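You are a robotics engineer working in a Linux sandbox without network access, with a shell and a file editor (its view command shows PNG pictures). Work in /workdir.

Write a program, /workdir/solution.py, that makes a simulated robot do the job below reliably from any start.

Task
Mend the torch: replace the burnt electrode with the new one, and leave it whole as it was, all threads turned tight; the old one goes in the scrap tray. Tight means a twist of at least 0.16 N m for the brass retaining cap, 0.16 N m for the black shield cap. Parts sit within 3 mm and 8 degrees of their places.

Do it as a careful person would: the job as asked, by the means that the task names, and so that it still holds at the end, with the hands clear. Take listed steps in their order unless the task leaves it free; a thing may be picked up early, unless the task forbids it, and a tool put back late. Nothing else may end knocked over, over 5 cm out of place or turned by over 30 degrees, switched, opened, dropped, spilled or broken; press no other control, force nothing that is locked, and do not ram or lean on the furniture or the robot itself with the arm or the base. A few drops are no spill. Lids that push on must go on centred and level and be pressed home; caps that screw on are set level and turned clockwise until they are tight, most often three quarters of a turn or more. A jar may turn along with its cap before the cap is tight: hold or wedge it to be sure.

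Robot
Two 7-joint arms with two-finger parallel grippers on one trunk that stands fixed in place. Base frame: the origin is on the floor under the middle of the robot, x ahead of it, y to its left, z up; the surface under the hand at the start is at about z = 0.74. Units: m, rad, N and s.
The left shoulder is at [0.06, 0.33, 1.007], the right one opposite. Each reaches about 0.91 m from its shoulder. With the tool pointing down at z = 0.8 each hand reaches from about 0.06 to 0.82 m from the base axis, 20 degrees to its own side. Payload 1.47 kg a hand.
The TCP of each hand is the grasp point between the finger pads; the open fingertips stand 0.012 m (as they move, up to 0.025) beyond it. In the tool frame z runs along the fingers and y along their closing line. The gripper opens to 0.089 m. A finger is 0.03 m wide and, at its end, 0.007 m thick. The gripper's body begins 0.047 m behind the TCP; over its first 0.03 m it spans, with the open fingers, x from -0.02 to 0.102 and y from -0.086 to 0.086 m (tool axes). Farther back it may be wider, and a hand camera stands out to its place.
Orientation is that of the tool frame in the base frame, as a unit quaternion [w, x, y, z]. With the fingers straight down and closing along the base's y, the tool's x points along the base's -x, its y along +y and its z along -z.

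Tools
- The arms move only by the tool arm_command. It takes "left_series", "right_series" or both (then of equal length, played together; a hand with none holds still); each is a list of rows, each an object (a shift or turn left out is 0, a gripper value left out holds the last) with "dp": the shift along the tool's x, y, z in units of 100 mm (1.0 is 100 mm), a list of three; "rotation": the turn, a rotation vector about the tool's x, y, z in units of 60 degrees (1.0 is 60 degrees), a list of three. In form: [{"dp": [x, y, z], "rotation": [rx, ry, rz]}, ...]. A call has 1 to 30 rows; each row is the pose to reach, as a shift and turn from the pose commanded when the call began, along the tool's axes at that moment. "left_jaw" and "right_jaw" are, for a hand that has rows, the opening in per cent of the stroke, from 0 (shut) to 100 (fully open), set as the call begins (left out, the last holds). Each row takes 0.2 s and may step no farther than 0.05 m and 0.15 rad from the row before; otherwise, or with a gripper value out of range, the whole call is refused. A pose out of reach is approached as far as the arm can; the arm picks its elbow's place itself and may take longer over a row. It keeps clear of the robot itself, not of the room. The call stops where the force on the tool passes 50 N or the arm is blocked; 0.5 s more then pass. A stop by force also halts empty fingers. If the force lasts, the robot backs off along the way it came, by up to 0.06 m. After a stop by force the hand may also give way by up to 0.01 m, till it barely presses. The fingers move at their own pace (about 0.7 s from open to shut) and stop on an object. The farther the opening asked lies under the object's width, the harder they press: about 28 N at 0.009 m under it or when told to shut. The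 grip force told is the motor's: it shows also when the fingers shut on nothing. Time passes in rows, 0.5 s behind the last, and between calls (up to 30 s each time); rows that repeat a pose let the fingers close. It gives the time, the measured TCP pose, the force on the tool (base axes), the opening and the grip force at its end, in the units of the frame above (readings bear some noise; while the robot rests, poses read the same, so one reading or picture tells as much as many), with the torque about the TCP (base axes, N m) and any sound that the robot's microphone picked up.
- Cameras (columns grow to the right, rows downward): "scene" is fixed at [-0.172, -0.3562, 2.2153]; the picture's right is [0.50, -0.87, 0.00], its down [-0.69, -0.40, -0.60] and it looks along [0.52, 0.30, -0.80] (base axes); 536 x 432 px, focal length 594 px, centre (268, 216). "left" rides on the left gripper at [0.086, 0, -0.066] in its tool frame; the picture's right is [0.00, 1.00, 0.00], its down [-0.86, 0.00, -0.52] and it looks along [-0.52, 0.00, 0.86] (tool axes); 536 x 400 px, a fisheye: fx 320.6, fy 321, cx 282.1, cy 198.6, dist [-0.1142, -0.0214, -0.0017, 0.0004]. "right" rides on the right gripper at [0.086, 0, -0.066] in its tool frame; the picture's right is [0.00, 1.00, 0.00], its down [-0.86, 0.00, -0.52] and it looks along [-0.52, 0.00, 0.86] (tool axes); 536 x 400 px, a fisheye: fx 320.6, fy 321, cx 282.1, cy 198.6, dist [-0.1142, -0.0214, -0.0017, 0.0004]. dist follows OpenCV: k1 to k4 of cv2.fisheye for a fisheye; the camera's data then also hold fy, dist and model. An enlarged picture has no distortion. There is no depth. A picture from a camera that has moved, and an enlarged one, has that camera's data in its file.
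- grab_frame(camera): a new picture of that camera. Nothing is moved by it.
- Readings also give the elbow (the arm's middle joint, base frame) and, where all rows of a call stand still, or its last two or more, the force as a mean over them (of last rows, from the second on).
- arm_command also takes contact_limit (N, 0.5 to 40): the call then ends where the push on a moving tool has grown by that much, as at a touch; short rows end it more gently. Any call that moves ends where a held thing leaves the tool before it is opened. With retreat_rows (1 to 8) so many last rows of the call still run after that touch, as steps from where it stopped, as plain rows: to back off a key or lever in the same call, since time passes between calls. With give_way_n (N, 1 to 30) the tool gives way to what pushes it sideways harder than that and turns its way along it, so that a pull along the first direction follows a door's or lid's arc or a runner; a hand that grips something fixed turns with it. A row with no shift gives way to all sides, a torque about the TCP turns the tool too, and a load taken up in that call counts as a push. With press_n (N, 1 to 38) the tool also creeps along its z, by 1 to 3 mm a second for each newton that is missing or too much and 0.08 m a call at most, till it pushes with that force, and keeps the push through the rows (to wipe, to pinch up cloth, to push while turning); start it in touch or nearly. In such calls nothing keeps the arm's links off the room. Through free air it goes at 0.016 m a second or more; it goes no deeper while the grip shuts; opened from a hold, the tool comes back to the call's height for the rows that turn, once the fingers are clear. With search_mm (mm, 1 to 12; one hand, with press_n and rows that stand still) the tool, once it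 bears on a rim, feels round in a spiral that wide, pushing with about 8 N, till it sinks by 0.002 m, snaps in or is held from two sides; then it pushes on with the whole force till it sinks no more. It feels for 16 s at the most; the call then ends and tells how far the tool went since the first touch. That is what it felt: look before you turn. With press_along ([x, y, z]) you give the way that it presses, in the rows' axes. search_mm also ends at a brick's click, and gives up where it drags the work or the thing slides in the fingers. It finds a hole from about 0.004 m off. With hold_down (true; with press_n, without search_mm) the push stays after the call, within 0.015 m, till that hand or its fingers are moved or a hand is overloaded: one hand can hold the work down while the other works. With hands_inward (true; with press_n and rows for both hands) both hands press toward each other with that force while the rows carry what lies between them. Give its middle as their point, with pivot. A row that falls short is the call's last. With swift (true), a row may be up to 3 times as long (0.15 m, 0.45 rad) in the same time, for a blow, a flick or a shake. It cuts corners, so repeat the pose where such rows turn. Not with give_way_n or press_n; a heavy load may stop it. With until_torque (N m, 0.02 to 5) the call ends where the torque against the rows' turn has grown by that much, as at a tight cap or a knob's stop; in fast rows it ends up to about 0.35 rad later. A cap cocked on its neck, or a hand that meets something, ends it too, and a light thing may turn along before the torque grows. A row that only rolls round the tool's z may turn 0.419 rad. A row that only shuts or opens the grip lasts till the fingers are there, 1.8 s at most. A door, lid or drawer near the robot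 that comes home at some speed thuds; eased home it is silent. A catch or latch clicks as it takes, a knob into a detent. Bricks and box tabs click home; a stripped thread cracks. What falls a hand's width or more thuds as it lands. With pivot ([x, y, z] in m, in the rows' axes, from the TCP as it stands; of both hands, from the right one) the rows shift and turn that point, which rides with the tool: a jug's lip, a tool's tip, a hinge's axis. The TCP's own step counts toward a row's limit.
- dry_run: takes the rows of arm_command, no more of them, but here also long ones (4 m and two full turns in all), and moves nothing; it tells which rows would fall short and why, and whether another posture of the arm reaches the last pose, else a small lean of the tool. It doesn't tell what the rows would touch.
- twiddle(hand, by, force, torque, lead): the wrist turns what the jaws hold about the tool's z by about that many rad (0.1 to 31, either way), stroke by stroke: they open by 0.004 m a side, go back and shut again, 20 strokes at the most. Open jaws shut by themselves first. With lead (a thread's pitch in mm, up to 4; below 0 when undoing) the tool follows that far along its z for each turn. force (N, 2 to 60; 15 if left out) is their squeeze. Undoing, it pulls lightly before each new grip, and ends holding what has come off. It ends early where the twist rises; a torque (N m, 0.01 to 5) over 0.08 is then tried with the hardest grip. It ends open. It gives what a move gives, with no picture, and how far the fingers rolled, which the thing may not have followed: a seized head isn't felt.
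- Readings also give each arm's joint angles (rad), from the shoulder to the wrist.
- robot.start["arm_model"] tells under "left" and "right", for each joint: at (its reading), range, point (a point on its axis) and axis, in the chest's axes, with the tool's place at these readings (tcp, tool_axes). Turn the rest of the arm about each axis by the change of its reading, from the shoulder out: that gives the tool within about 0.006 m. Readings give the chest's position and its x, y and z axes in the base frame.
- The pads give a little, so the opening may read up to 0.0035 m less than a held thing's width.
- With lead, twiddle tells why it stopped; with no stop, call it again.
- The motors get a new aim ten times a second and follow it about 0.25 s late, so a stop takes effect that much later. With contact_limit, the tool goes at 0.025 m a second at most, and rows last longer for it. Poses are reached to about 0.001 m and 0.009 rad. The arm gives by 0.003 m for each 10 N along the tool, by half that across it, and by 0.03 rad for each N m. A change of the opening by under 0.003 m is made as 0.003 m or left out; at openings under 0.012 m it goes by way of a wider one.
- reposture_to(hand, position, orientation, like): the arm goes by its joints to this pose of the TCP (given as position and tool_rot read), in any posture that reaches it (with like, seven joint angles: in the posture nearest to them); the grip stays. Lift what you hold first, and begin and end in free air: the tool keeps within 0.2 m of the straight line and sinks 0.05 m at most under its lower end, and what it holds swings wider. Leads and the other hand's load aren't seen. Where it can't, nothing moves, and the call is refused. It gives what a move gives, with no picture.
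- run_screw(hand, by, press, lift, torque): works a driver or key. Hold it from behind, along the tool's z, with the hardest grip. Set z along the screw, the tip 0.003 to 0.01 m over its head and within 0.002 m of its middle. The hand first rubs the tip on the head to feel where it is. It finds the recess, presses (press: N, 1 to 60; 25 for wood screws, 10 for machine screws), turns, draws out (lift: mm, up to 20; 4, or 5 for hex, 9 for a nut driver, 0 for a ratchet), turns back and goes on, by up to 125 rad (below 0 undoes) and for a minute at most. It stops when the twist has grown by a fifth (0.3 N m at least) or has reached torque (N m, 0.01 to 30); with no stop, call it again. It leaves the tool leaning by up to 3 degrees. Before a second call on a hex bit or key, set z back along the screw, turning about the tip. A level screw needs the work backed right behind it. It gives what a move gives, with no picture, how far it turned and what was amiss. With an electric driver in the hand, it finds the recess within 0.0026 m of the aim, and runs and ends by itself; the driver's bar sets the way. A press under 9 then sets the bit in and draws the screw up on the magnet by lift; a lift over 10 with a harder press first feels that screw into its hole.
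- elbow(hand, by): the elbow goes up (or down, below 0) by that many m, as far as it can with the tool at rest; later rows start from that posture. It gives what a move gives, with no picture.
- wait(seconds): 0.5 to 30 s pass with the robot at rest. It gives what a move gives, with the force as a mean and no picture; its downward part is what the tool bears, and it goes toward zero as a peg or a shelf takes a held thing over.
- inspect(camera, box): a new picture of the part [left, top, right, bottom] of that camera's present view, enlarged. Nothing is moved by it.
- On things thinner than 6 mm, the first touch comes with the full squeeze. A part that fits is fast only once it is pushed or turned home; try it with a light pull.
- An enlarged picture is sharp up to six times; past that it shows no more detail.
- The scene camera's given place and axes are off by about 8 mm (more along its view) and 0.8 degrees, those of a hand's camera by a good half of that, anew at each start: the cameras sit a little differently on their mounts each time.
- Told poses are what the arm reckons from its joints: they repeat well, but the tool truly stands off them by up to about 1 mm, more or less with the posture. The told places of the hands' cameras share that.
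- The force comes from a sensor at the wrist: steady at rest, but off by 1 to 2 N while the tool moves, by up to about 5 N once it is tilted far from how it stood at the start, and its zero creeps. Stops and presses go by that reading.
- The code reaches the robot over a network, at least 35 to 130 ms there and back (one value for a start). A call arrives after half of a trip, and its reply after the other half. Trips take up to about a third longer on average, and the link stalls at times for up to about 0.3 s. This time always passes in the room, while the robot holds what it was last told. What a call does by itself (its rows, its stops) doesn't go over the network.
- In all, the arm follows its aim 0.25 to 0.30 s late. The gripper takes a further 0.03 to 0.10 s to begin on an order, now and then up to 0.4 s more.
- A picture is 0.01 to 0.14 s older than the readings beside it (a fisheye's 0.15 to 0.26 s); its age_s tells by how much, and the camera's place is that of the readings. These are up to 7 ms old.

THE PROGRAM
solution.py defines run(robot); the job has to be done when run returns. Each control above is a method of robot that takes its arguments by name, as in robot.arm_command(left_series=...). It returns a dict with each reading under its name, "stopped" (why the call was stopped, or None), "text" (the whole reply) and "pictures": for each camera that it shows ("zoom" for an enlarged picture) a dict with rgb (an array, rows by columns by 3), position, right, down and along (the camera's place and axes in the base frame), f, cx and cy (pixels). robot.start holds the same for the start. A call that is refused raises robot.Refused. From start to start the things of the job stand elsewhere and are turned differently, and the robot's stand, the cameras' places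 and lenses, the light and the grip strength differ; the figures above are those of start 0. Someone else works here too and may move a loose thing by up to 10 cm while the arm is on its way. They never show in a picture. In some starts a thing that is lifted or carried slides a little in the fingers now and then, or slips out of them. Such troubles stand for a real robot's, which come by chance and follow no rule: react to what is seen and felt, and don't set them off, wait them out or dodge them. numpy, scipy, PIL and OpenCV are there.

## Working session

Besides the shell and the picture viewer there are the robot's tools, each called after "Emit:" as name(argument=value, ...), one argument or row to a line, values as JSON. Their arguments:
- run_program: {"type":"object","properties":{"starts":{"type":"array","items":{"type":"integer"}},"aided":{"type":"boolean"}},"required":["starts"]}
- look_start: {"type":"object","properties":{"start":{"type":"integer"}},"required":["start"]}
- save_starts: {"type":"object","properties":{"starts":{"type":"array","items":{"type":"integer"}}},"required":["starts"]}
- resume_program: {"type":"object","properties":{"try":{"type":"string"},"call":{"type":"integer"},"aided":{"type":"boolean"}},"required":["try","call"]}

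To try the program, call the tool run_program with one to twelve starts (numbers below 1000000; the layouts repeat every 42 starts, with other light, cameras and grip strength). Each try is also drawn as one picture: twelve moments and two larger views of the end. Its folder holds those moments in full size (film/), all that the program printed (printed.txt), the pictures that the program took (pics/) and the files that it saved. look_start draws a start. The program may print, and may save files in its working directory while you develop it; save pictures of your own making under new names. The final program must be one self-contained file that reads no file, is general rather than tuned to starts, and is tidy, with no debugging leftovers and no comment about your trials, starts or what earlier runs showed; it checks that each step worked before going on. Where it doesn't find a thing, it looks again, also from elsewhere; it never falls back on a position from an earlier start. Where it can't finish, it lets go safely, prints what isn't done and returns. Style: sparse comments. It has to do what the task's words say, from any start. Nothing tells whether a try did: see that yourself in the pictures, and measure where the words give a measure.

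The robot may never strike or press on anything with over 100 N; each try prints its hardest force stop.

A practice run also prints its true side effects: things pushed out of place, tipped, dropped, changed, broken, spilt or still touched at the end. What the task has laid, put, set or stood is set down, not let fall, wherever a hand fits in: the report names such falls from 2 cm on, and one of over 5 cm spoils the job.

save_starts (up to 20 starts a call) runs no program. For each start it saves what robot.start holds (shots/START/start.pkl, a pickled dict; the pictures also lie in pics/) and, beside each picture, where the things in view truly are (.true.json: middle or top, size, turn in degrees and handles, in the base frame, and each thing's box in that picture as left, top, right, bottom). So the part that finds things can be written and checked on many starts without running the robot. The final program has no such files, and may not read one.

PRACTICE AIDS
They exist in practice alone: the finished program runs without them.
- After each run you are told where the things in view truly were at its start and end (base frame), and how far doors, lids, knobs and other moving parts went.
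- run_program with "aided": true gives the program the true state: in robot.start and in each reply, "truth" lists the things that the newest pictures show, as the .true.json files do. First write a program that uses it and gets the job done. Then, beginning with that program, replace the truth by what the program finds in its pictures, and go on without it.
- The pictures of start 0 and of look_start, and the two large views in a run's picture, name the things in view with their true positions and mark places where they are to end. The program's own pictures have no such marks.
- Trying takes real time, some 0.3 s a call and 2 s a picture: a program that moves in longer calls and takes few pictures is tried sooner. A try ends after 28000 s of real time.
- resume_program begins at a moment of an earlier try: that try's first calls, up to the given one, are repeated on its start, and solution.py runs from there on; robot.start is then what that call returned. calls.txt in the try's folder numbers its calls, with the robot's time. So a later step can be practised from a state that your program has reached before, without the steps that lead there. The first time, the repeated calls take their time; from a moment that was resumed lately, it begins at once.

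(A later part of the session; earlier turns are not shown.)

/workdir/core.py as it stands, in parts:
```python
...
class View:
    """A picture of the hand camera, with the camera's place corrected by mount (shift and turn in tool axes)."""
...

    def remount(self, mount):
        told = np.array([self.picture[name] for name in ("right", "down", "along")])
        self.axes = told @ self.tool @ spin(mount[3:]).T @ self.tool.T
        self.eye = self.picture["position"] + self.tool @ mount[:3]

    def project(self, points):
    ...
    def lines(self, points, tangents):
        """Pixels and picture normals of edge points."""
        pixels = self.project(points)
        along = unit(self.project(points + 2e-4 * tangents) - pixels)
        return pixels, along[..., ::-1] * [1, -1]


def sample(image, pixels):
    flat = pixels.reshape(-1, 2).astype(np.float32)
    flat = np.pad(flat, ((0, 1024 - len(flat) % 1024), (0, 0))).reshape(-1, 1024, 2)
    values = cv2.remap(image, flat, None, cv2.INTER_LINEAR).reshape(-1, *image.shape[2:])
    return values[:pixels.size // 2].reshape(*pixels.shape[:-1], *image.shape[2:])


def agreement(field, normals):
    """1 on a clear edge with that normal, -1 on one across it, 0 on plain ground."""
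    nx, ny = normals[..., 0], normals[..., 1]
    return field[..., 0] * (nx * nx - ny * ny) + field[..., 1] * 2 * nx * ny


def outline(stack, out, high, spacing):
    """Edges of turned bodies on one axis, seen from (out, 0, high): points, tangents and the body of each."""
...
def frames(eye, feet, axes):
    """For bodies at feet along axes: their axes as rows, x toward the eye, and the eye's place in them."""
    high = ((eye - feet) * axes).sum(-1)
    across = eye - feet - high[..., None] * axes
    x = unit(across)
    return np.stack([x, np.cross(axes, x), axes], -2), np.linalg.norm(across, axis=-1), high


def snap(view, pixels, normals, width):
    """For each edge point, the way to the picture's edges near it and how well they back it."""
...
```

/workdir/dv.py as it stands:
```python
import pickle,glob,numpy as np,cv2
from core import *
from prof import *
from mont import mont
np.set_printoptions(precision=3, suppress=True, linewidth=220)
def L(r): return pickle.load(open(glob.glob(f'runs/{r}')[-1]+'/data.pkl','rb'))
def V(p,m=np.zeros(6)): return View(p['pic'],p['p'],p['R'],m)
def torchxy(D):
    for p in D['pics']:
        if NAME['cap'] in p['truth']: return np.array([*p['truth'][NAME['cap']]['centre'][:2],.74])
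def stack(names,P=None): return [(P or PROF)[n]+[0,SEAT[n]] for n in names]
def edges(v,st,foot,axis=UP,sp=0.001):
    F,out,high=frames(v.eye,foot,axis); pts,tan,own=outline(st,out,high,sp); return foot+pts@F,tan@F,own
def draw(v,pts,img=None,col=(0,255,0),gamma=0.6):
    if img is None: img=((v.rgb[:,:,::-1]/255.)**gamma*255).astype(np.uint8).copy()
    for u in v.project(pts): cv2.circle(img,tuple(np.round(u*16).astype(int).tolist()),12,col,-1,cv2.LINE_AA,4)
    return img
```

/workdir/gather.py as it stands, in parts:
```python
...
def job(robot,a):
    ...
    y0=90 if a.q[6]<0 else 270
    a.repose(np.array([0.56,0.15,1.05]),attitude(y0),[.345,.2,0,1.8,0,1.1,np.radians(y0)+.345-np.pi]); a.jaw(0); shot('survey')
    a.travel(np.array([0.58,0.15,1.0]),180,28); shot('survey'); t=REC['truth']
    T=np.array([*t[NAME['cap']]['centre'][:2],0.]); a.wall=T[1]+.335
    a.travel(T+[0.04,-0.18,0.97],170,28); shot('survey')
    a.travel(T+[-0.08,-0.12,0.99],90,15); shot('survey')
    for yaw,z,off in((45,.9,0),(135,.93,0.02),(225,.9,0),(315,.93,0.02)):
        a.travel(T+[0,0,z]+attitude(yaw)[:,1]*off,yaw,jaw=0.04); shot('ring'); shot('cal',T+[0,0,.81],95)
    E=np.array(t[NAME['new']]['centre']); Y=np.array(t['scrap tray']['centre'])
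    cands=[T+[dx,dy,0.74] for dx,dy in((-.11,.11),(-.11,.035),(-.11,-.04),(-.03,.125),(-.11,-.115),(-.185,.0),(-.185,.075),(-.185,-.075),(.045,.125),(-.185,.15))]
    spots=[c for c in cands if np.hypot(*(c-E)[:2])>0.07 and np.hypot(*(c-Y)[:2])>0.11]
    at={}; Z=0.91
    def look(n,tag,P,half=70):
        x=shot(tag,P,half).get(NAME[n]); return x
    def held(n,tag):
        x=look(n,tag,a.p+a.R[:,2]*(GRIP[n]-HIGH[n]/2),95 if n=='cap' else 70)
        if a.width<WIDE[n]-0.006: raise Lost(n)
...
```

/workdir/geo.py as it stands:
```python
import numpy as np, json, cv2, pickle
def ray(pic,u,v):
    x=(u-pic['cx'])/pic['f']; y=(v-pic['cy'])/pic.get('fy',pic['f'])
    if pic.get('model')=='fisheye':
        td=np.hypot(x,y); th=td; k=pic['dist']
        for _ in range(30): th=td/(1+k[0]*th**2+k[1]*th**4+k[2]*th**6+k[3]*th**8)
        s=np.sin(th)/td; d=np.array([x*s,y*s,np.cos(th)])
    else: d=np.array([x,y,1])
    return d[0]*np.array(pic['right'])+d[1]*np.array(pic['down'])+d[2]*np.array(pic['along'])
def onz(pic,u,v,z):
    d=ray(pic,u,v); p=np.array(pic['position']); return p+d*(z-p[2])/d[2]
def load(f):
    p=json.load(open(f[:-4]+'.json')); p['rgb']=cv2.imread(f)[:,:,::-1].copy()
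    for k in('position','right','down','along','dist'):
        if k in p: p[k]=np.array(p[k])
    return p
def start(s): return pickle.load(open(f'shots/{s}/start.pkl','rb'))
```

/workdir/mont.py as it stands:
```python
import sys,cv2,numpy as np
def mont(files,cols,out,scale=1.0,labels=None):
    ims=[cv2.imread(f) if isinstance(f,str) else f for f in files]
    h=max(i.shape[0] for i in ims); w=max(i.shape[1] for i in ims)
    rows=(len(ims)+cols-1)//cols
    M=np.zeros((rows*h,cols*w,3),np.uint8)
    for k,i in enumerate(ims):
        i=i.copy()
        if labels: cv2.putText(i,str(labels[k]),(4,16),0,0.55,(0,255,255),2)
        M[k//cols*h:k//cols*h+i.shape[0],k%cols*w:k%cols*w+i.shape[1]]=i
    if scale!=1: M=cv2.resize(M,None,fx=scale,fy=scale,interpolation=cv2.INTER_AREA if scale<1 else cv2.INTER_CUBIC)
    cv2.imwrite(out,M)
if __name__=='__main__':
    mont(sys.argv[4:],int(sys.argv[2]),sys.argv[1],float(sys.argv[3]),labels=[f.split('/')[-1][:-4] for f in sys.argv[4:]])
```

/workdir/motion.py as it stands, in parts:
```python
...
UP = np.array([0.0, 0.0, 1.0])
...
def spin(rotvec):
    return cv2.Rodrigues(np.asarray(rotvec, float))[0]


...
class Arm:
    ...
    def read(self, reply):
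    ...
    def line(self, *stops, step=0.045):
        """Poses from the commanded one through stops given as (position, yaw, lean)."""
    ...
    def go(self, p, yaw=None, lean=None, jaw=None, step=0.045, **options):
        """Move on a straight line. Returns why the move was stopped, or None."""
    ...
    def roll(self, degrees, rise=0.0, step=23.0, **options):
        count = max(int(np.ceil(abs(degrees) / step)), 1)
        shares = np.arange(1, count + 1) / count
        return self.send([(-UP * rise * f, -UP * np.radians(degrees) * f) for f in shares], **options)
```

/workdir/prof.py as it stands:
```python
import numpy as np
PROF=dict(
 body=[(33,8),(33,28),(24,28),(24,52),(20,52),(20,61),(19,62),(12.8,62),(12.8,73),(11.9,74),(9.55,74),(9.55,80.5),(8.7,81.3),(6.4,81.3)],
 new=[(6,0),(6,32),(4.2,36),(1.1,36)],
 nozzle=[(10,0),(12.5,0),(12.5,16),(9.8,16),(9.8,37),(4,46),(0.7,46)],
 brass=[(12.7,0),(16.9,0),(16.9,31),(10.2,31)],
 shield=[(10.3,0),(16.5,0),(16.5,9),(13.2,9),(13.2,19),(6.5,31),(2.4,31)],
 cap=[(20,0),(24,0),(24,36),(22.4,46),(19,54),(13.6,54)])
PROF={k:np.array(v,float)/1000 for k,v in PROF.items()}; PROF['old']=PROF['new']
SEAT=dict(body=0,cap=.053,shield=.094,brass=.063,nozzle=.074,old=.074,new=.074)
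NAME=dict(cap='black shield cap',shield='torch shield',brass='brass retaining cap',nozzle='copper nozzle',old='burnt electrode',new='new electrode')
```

View /workdir/v/b.png

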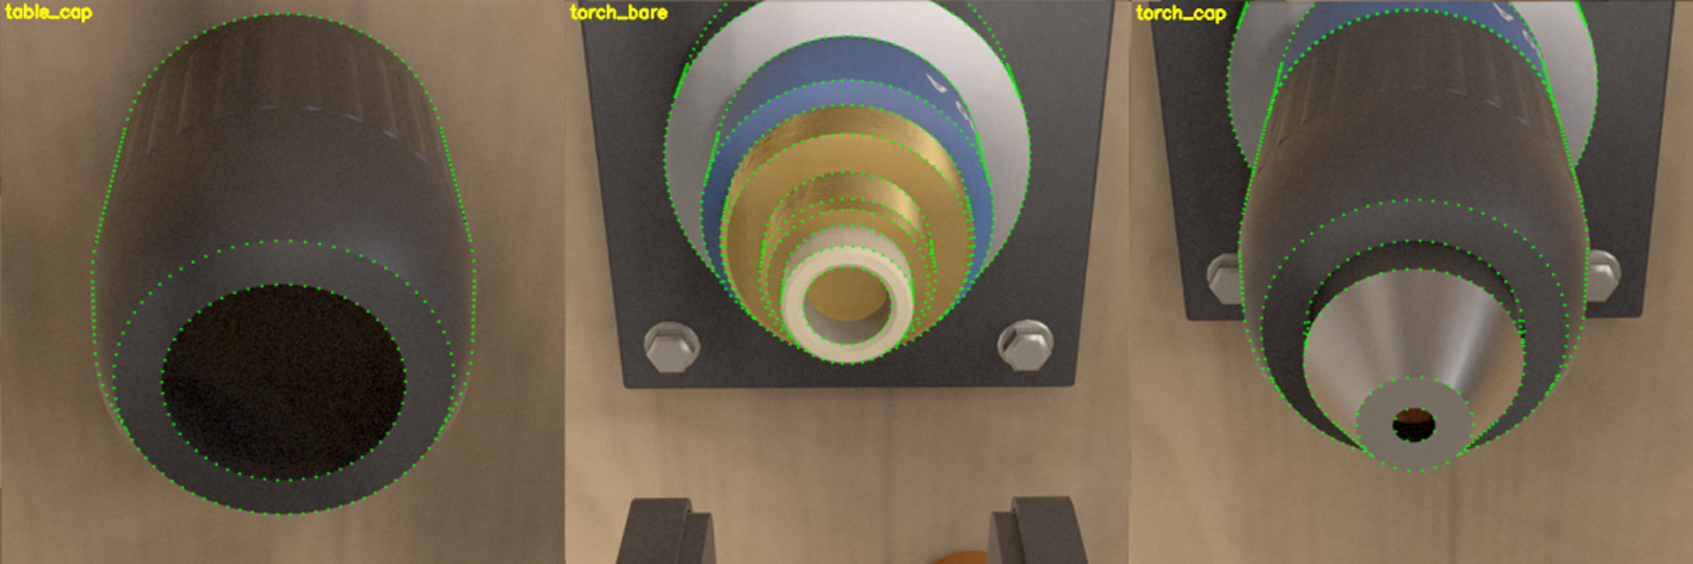

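```bash
cd /workdir && python3 - <<'E'
s=open('prof.py').read()
s=s[:s.index('PROF=dict(')]+'''PROF=dict(
 body=[(33,8),(33,28),(24,28),(24,52),(20,52),(20,61),(19,62.3),(12.8,62.3),(12.8,73),(12,74),(9.55,74),(9.55,81.2),(6.4,81.2)],
 new=[(6,0),(6,31.8),(4.2,36),(1.1,36)],
 nozzle=[(10,0),(12.5,0),(12.5,16),(9.8,16),(9.8,37),(4,46),(0.7,46)],
 brass=[(12.7,0),(16.85,0),(16.85,31),(10.2,31)],
 shield=[(10.3,0),(16.5,0),(16.5,9),(13.2,9),(13.2,19),(6.5,31),(2.4,31)],
 cap=[(20,0),(24,0),(24,34),(22.2,47),(19,54),(13.6,54)])
'''+s[s.index('PROF={k:'):]
open('prof.py','w').write(s)
E
cat >> core.py <<'E'


def edges_of(view, stack, foot, axis, spacing=0.001):
    frame, out, high = frames(view.eye, foot, axis)
    points, tangents, owners = outline(stack, out, high, spacing)
    pixels = view.project(foot + points @ frame)
    inside = ((pixels > 3) & (pixels < np.array(view.rgb.shape[1::-1]) - 4)).all(1)
    return foot + points[inside] @ frame, tangents[inside] @ frame, owners[inside]


def freedom(shifts=(), turns=(), mount=()):
    """Ways in which a fit may move a body or the camera, each as long as it is likely to go."""
    rows = [np.r_[s, np.zeros(9)] for s in shifts] + [np.r_[np.zeros(3), t, np.zeros(6)] for t in turns]
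    return np.array(rows + [np.r_[np.zeros(6), m] for m in mount])


def fit(views, stack, foot, axis, ways, widths=(8, 8, 5, 5, 3, 3, 2, 2)):
    """Lay the outline on the pictures' edges. Returns foot, axis and the share of each body's edges found."""
    amount, mount = np.zeros(len(ways)), views[0].mount
    for width in (*widths, 2):
        change = amount @ ways
        at, along = foot + change[:3], spin(change[3:6]) @ axis
        normal_matrix, pull, found, total = np.eye(len(ways)), -amount, np.zeros(len(stack)), np.zeros(len(stack))
        for view in views:
            view.remount(mount + change[6:])
            points, tangents, owners = edges_of(view, stack, at, along)
            pixels, normals = view.lines(points, tangents)
            gap, weight = snap(view, pixels, normals, width)
            slope = np.stack([((view.project(points + e) - pixels) * normals).sum(1) for e in 1e-5 * np.eye(3)], 1) * 1e5
            J = np.c_[slope, np.cross(points - at, slope),
                      -slope @ view.tool, -np.cross(points - view.eye, slope) @ view.tool] @ ways.T
            weighted = J.T * weight / max(width, 3) ** 2
            normal_matrix, pull = normal_matrix + weighted @ J, pull + weighted @ gap
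            found += np.bincount(owners, weight, len(stack))
            total += np.bincount(owners, None, len(stack))
        amount = amount + np.linalg.solve(normal_matrix, pull)
    return at, along, found / np.maximum(total, 20)


def rank(view, stack, feet, axes, blur, spacing=0.003):
    """How well the picture's edges back each of many poses."""
    field = cv2.GaussianBlur(view.edges[..., :2], (0, 0), blur)
    frame, out, high = frames(view.eye, feet, np.broadcast_to(axes, feet.shape))
    groups, scores = np.round(np.arctan2(out, high) / 0.1), np.zeros(len(feet))
    for group in np.unique(groups):
        members = np.flatnonzero(groups == group)
        points, tangents, _ = outline(stack, out[members].mean(), high[members].mean(), spacing)
        for some in np.array_split(members, 1 + len(members) // 2000):
            pixels, normals = view.lines(feet[some, None] + points @ frame[some], tangents @ frame[some])
            scores[some] = agreement(sample(field, pixels), normals).mean(1)
    return scores
E
sed -i 's/    def remount(self, mount):/    def remount(self, mount):\n        self.mount = mount/' core.py
cat >> dv.py <<'E'
RUNS=['021_start103']+['022_start%d'%s for s in(100,101,102,104,105,106,107,108,109,116)]
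def grid(r,s,c=(0,0,0)):
    a=np.arange(-r,r+s/2,s); X,Y=np.meshgrid(a,a,indexing='ij'); return np.dstack([X,Y,0*X]).reshape(-1,3)+c
def calib(D,T=None):
    T=torchxy(D) if T is None else T; vs=[V(p) for p in D['pics'] if p['tag']=='cal']
    f,_,s=fit(vs,stack(['body','cap','shield']),T,UP,freedom(np.eye(3)[:2]*.005,mount=np.diag([.004]*3+[.007]*3)),(40,40,30,30,20,20,12,12,8,8,5,5,3,3,2,2))
    return vs[0].mount,f,s
E
python3 - <<'E'
from dv import *
M={}
for r in RUNS:
    D=L(r); m,f,s=calib(D); M[r]=(m,f); print(r,m*1000,(f-torchxy(D))*1000,s)
pickle.dump(M,open('mounts.pkl','wb'))
import matplotlib; matplotlib.use('Agg'); import matplotlib.pyplot as plt
fig,ax=plt.subplots(2,4,figsize=(20,10)); ax=ax.ravel(); C={}
for r in RUNS:
    D=L(r); m,T=M[r]; v=V(D['pics'][2],m); wood=np.median(np.log(sample(v.rgb,v.project(grid(.15,.005,T+[-.03,0,0])))+4.),0); print(r,np.exp(wood))
    for p in D['pics']:
        if p['tag'] not in('survey','wide','ring','tray','spot'): continue
        v=V(p,m)
        for n in ['new','nozzle','brass','shield','cap','tray','wood','rack']:
            if n=='wood': P=grid(.03,.006,T+[-.2,0,0]) if p['tag']=='survey' else None
            elif n=='rack': P=grid(.008,.004,T+[.09,-.14,.015]) if p['tag']=='survey' else None
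            else:
                t=p['truth'].get(NAME.get(n,'scrap tray'))
                P=None if not t or t['centre'][2]>.78 else grid(.025 if n=='tray' else .003,.0125 if n=='tray' else .003,t['centre'])
            if P is None: continue
            px=v.project(P)
            if px[:,1].max()>235 or px[:,1].min()<5 or abs(px[:,0]-280).max()>200: continue
            c=np.log(sample(v.rgb,px)+4.)-wood; C.setdefault(n,[]).append(c)
for a,(n,c) in zip(ax,C.items()):
    c=np.vstack(c); a.scatter(c[:,0]-c[:,1],c[:,2]-c[:,1],c=c[:,1],s=6,vmin=-2,vmax=1,cmap='jet'); a.set_title(n); a.set_xlim(-.6,1.2); a.set_ylim(-1.3,.9); a.grid()
    print(n,np.percentile(np.c_[c[:,0]-c[:,1],c[:,2]-c[:,1],c[:,1]],[5,50,95],axis=0).T.round(2).tolist())
plt.tight_layout(); plt.savefig('v/a.png',dpi=80)
E
```

```text
021_start103 [  3.582   2.523  -4.278 -11.796   0.964  -1.795] [-0.431  0.784  0.   ] [0.715 0.699 0.823]
022_start100 [ 6.268  2.153 -5.121  0.203 -1.205 10.304] [-0.43   0.039  0.   ] [0.755 0.722 0.779]
022_start101 [-3.788  0.716  1.024 -4.167 -1.137 14.699] [-0.367  0.421  0.   ] [0.725 0.682 0.808]
022_start102 [-0.841  1.963  0.15   7.249 -3.093  1.202] [ 0.292 -0.892  0.   ] [0.774 0.761 0.848]
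022_start104 [ 5.64   3.122 -1.101  6.664 -9.942 -4.451] [ 0.445 -0.231  0.   ] [0.697 0.658 0.758]
022_start105 [-3.988  2.165  5.169 -1.326 -5.185 13.474] [0.126 0.551 0.   ] [0.777 0.741 0.829]
022_start106 [ 3.501 -1.823  4.625 -6.153  0.225 -3.423] [ 0.273 -0.656  0.   ] [0.765 0.753 0.805]
022_start107 [ 4.174  1.482 -2.502 -0.635 -7.122  7.414] [-0.253 -0.189  0.   ] [0.719 0.679 0.792]
022_start108 [ 1.413  0.651 -2.762  1.889  3.002 -0.444] [ 0.339 -1.955  0.   ] [0.745 0.724 0.818]
022_start109 [ 3.956 -2.119 -3.203  0.94   3.765  7.77 ] [-0.075  0.432  0.   ] [0.763 0.733 0.821]
022_start116 [-0.678 -1.942  7.192  5.769 -0.268 23.857] [0.895 0.242 0.   ] [0.709 0.714 0.756]Traceback (most recent call last):
  File "<stdin>", line 6, in <module>
ModuleNotFoundError: No module named 'matplotlib'
```

```bash
cd /workdir && sed -i 's/mount=np.diag(\[.004\]\*3+\[.007\]\*3)/mount=np.diag([.003]*3+[.004,.004,.0015])/' dv.py && python3 - <<'E'
from dv import *
M={}
for r in RUNS:
    D=L(r); m,f,s=calib(D); M[r]=(m,f); print(r,m*1000,(f-torchxy(D))*1000,s)
pickle.dump(M,open('mounts.pkl','wb')); C={}
for r in RUNS:
    D=L(r); m,T=M[r]; v=V(D['pics'][2],m); wood=np.median(np.log(sample(v.rgb,v.project(grid(.15,.005,T+[-.03,0,0])))+4.),0); print(np.exp(wood).round(),end='')
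    for p in D['pics']:
        if p['tag'] not in('survey','wide','ring','tray','spot'): continue
        v=V(p,m)
        for n in ['new','nozzle','brass','shield','cap','tray','wood','rack']:
            if n=='wood': P=grid(.06,.006,T+[-.13,.1,0]) if p['tag']=='survey' else None
            elif n=='rack': P=grid(.006,.003,T+[.09,-.14,.015]) if p['tag']=='survey' else None
            else:
                t=p['truth'].get(NAME.get(n,'scrap tray'))
                P=None if not t or t['centre'][2]>.78 else grid(.025 if n=='tray' else .003,.0125 if n=='tray' else .003,t['centre'])
            if P is None: continue
            px=v.project(P)
            if px[:,1].max()>235 or px[:,1].min()<5 or abs(px[:,0]-280).max()>200: continue
            c=np.log(sample(v.rgb,px)+4.)-wood; C.setdefault(n,[]).append(c)
ims=[]
print()
for n,c in C.items():
    c=np.vstack(c); im=np.full((440,440,3),40,np.uint8)
    for k in np.arange(-1.5,1.5,.25): g=130 if abs(k)<1e-6 else 70; cv2.line(im,(int(160+k*200),0),(int(160+k*200),440),(g,)*3); cv2.line(im,(0,int(180-k*200)),(440,int(180-k*200)),(g,)*3)
    col=cv2.applyColorMap(np.clip((c[:,1]+2)/3*255,0,255).astype(np.uint8)[None],cv2.COLORMAP_JET)[0]
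    for x,k in zip(c,col): cv2.circle(im,(int(160+(x[0]-x[1])*200),int(180-(x[2]-x[1])*200)),1,k.tolist(),-1)
    ims.append(im); print(n,np.percentile(np.c_[c[:,0]-c[:,1],c[:,2]-c[:,1],c[:,1]],[5,50,95],axis=0).T.round(2).tolist())
mont(ims,4,'v/a.png',1,list(C))
E
```

```text
021_start103 [  3.599   2.664  -4.269 -11.667   0.782  -0.482] [-0.43   0.785  0.   ] [0.715 0.699 0.823]
022_start100 [ 6.14   1.435 -5.125  0.147 -0.241  2.777] [-0.433  0.039  0.   ] [0.75  0.72  0.774]
022_start101 [-3.951 -0.17   0.999 -4.201  0.283  4.134] [-0.372  0.415  0.   ] [0.725 0.675 0.784]
022_start102 [-0.867  1.875  0.147  7.174 -2.908  0.318] [ 0.293 -0.892  0.   ] [0.773 0.761 0.849]
022_start104 [  5.606   3.401  -1.081   6.62  -10.     -1.333] [ 0.446 -0.232  0.   ] [0.697 0.658 0.758]
022_start105 [-4.114  1.361  5.141 -1.431 -3.932  4.021] [0.117 0.552 0.   ] [0.773 0.737 0.816]
022_start106 [ 3.537 -1.586  4.636 -6.078 -0.077 -0.937] [ 0.274 -0.656  0.   ] [0.764 0.752 0.803]
022_start107 [ 4.041  0.96  -2.52  -0.707 -6.168  1.828] [-0.252 -0.193  0.   ] [0.718 0.677 0.791]
022_start108 [ 1.435  0.678 -2.762  1.87   2.882 -0.115] [ 0.338 -1.955  0.   ] [0.745 0.724 0.818]
022_start109 [ 3.854 -2.639 -3.211  0.885  4.448  2.184] [-0.078  0.429  0.   ] [0.762 0.729 0.817]
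022_start116 [-0.892 -3.493  7.187  5.438  1.298  6.575] [0.881 0.251 0.   ] [0.695 0.698 0.717]
[90. 72. 53.][101.  75.  52.][94. 72. 50.][111.  83.  58.][93. 71. 49.][95. 72. 49.][111.  90.  65.][109.  84.  58.][106.  75.  49.][83. 63. 44.][117.  90.  62.]
new [[0.21, 0.51, 0.62], [-0.96, -0.62, -0.13], [-1.14, -0.75, 0.23]]
tray [[-0.23, -0.21, -0.18], [0.22, 0.25, 0.28], [-0.43, 0.3, 0.74]]
rack [[0.04, 0.08, 0.11], [-0.13, -0.07, 0.02], [-0.16, -0.03, 0.16]]
shield [[-0.22, -0.11, 0.18], [-0.87, 0.16, 0.33], [-0.68, -0.24, 0.91]]
cap [[-0.21, -0.09, 0.11], [-0.15, 0.2, 0.33], [-2.48, -1.06, -0.43]]
nozzle [[0.31, 0.43, 0.52], [-0.64, -0.43, -0.17], [-0.84, -0.61, -0.19]]
brass [[-0.03, 0.05, 0.17], [-0.71, -0.1, 0.05], [-1.22, -0.59, -0.1]]
wood [[-0.01, 0.01, 0.03], [-0.06, -0.03, 0.02], [-0.09, 0.14, 0.25]]
```

View /workdir/v/a.png

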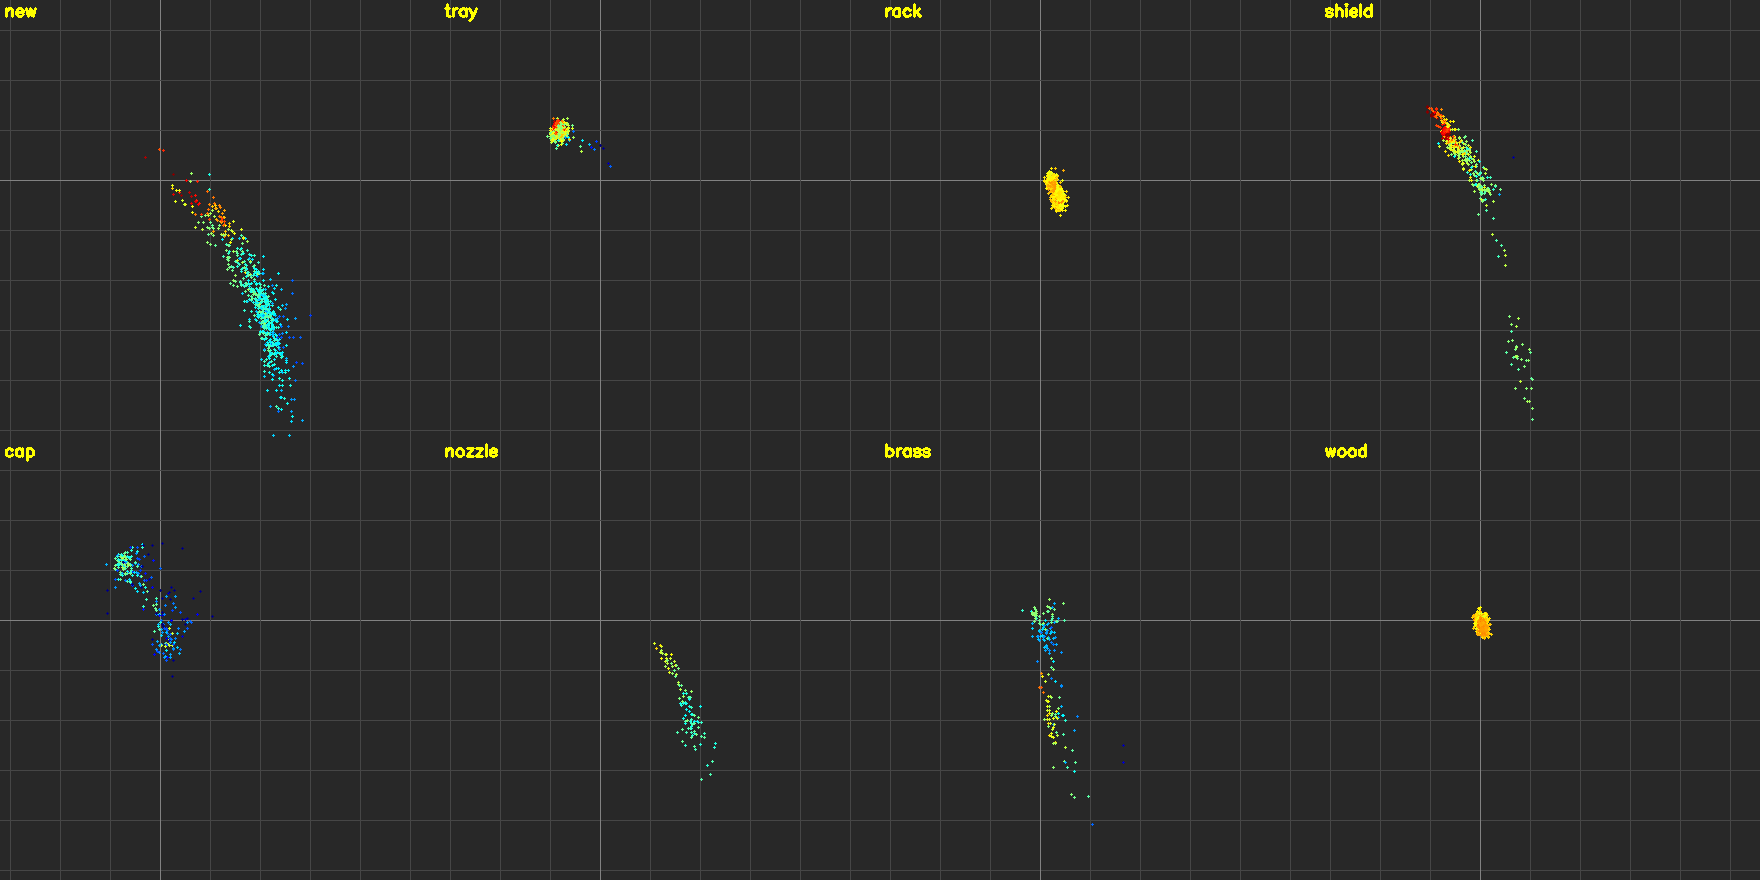

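```bash
cd /workdir && cat >> core.py <<'E'


def box(x, y, z, step=0.008):
    sides = [np.linspace(low, high, int((high - low) / step) + 2) for low, high in (x, y, z)]
    points = np.stack(np.meshgrid(*sides), -1).reshape(-1, 3)
    return points[((points == points.min(0)) | (points == points.max(0))).any(1)]


def hand_points(opening):
    """Points on the outside of the hand, in tool axes."""
    half = opening / 2
    finger = np.vstack([box((-0.015, 0.015), (half, half + 0.008), (0.005, 0.025)),
                        box((-0.015, 0.015), (half, half + 0.016), (-0.02, 0.005)),
                        box((-0.02, 0.02), (half + 0.005, half + 0.035), (-0.077, -0.025), 0.012)])
    wrist = [(0.05 * np.cos(a), 0.055 * np.sin(a), -z) for a in np.arange(16) * np.pi / 8 for z in np.arange(0.075, 0.3, 0.02)]
    return np.vstack([finger, finger * [1, -1, 1], wrist,
                      box((0.065, 0.104), (-0.02, 0.02), (-0.1, -0.047), 0.012),
                      box((-0.085, -0.045), (-0.025, 0.025), (-0.19, -0.12), 0.02)])
E
python3 - <<'E'
from dv import *
from geo import start
ims=[]
for s,side in((17,'left'),(3,'left'),(32,'left'),(11,'right'),(34,'right'),(23,'left')):
    st=start(s); p=dict(st['pictures']['scene']); p.pop('dist',None); v=View(p,np.zeros(3),np.eye(3),np.zeros(6)); R=Rotation.from_quat(np.roll(st[side+'_tool_rot'],-1)).as_matrix(); P=np.array(st[side+'_position'])
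    px=v.project(P+hand_points(.089)@R.T); c=v.project(P-R[:,2]*.08); im=((v.rgb[:,:,::-1]/255.)**.6*255).astype(np.uint8); k=2.0
    im=cv2.warpAffine(im,np.array([[k,0,300-k*c[0]],[0,k,300-k*c[1]]]),(600,600),flags=cv2.INTER_CUBIC)
    for u in (px-c)*k+300: cv2.circle(im,tuple(u.astype(int).tolist()),1,(0,255,0),-1)
    ims.append(im)
mont(ims,3,'v/a.png',0.9)
M=pickle.load(open('mounts.pkl','rb')); ims=[]
for r in RUNS[:10]:
    D=L(r); m,T=M[r]; G=grid(.36,.004,T).reshape(181,181,3); v=V(D['pics'][2],m); tone=lambda v,G: sample(cv2.GaussianBlur(np.log(v.rgb.astype(np.float32)+4),(0,0),1.2),v.project(G))@np.array([[1,0,0],[-1,-1,1],[0,1,0]])
    c=tone(v,grid(.15,.005,T)); wood=np.median(c,0)
    for _ in range(2): wood=np.median(c[(abs(c-wood)<[.06,.1,.6]).all(1)],0)
    n=0
    for p in D['pics'][1:13]:
        if p['tag']=='cal': continue
        c=tone(V(p,m),G)-wood; n=n+((c>[-.06,-.13,-.9])&(c<[.05,.11,.5])).all(2)
    im=cv2.applyColorMap((n*31).astype(np.uint8),cv2.COLORMAP_VIRIDIS); im[n==0]=(0,0,255); ims.append(cv2.resize(im[::-1,::-1],None,fx=2,fy=2,interpolation=0))
mont(ims,5,'v/b.png',1,RUNS)
E
```

```text
(no output)
```

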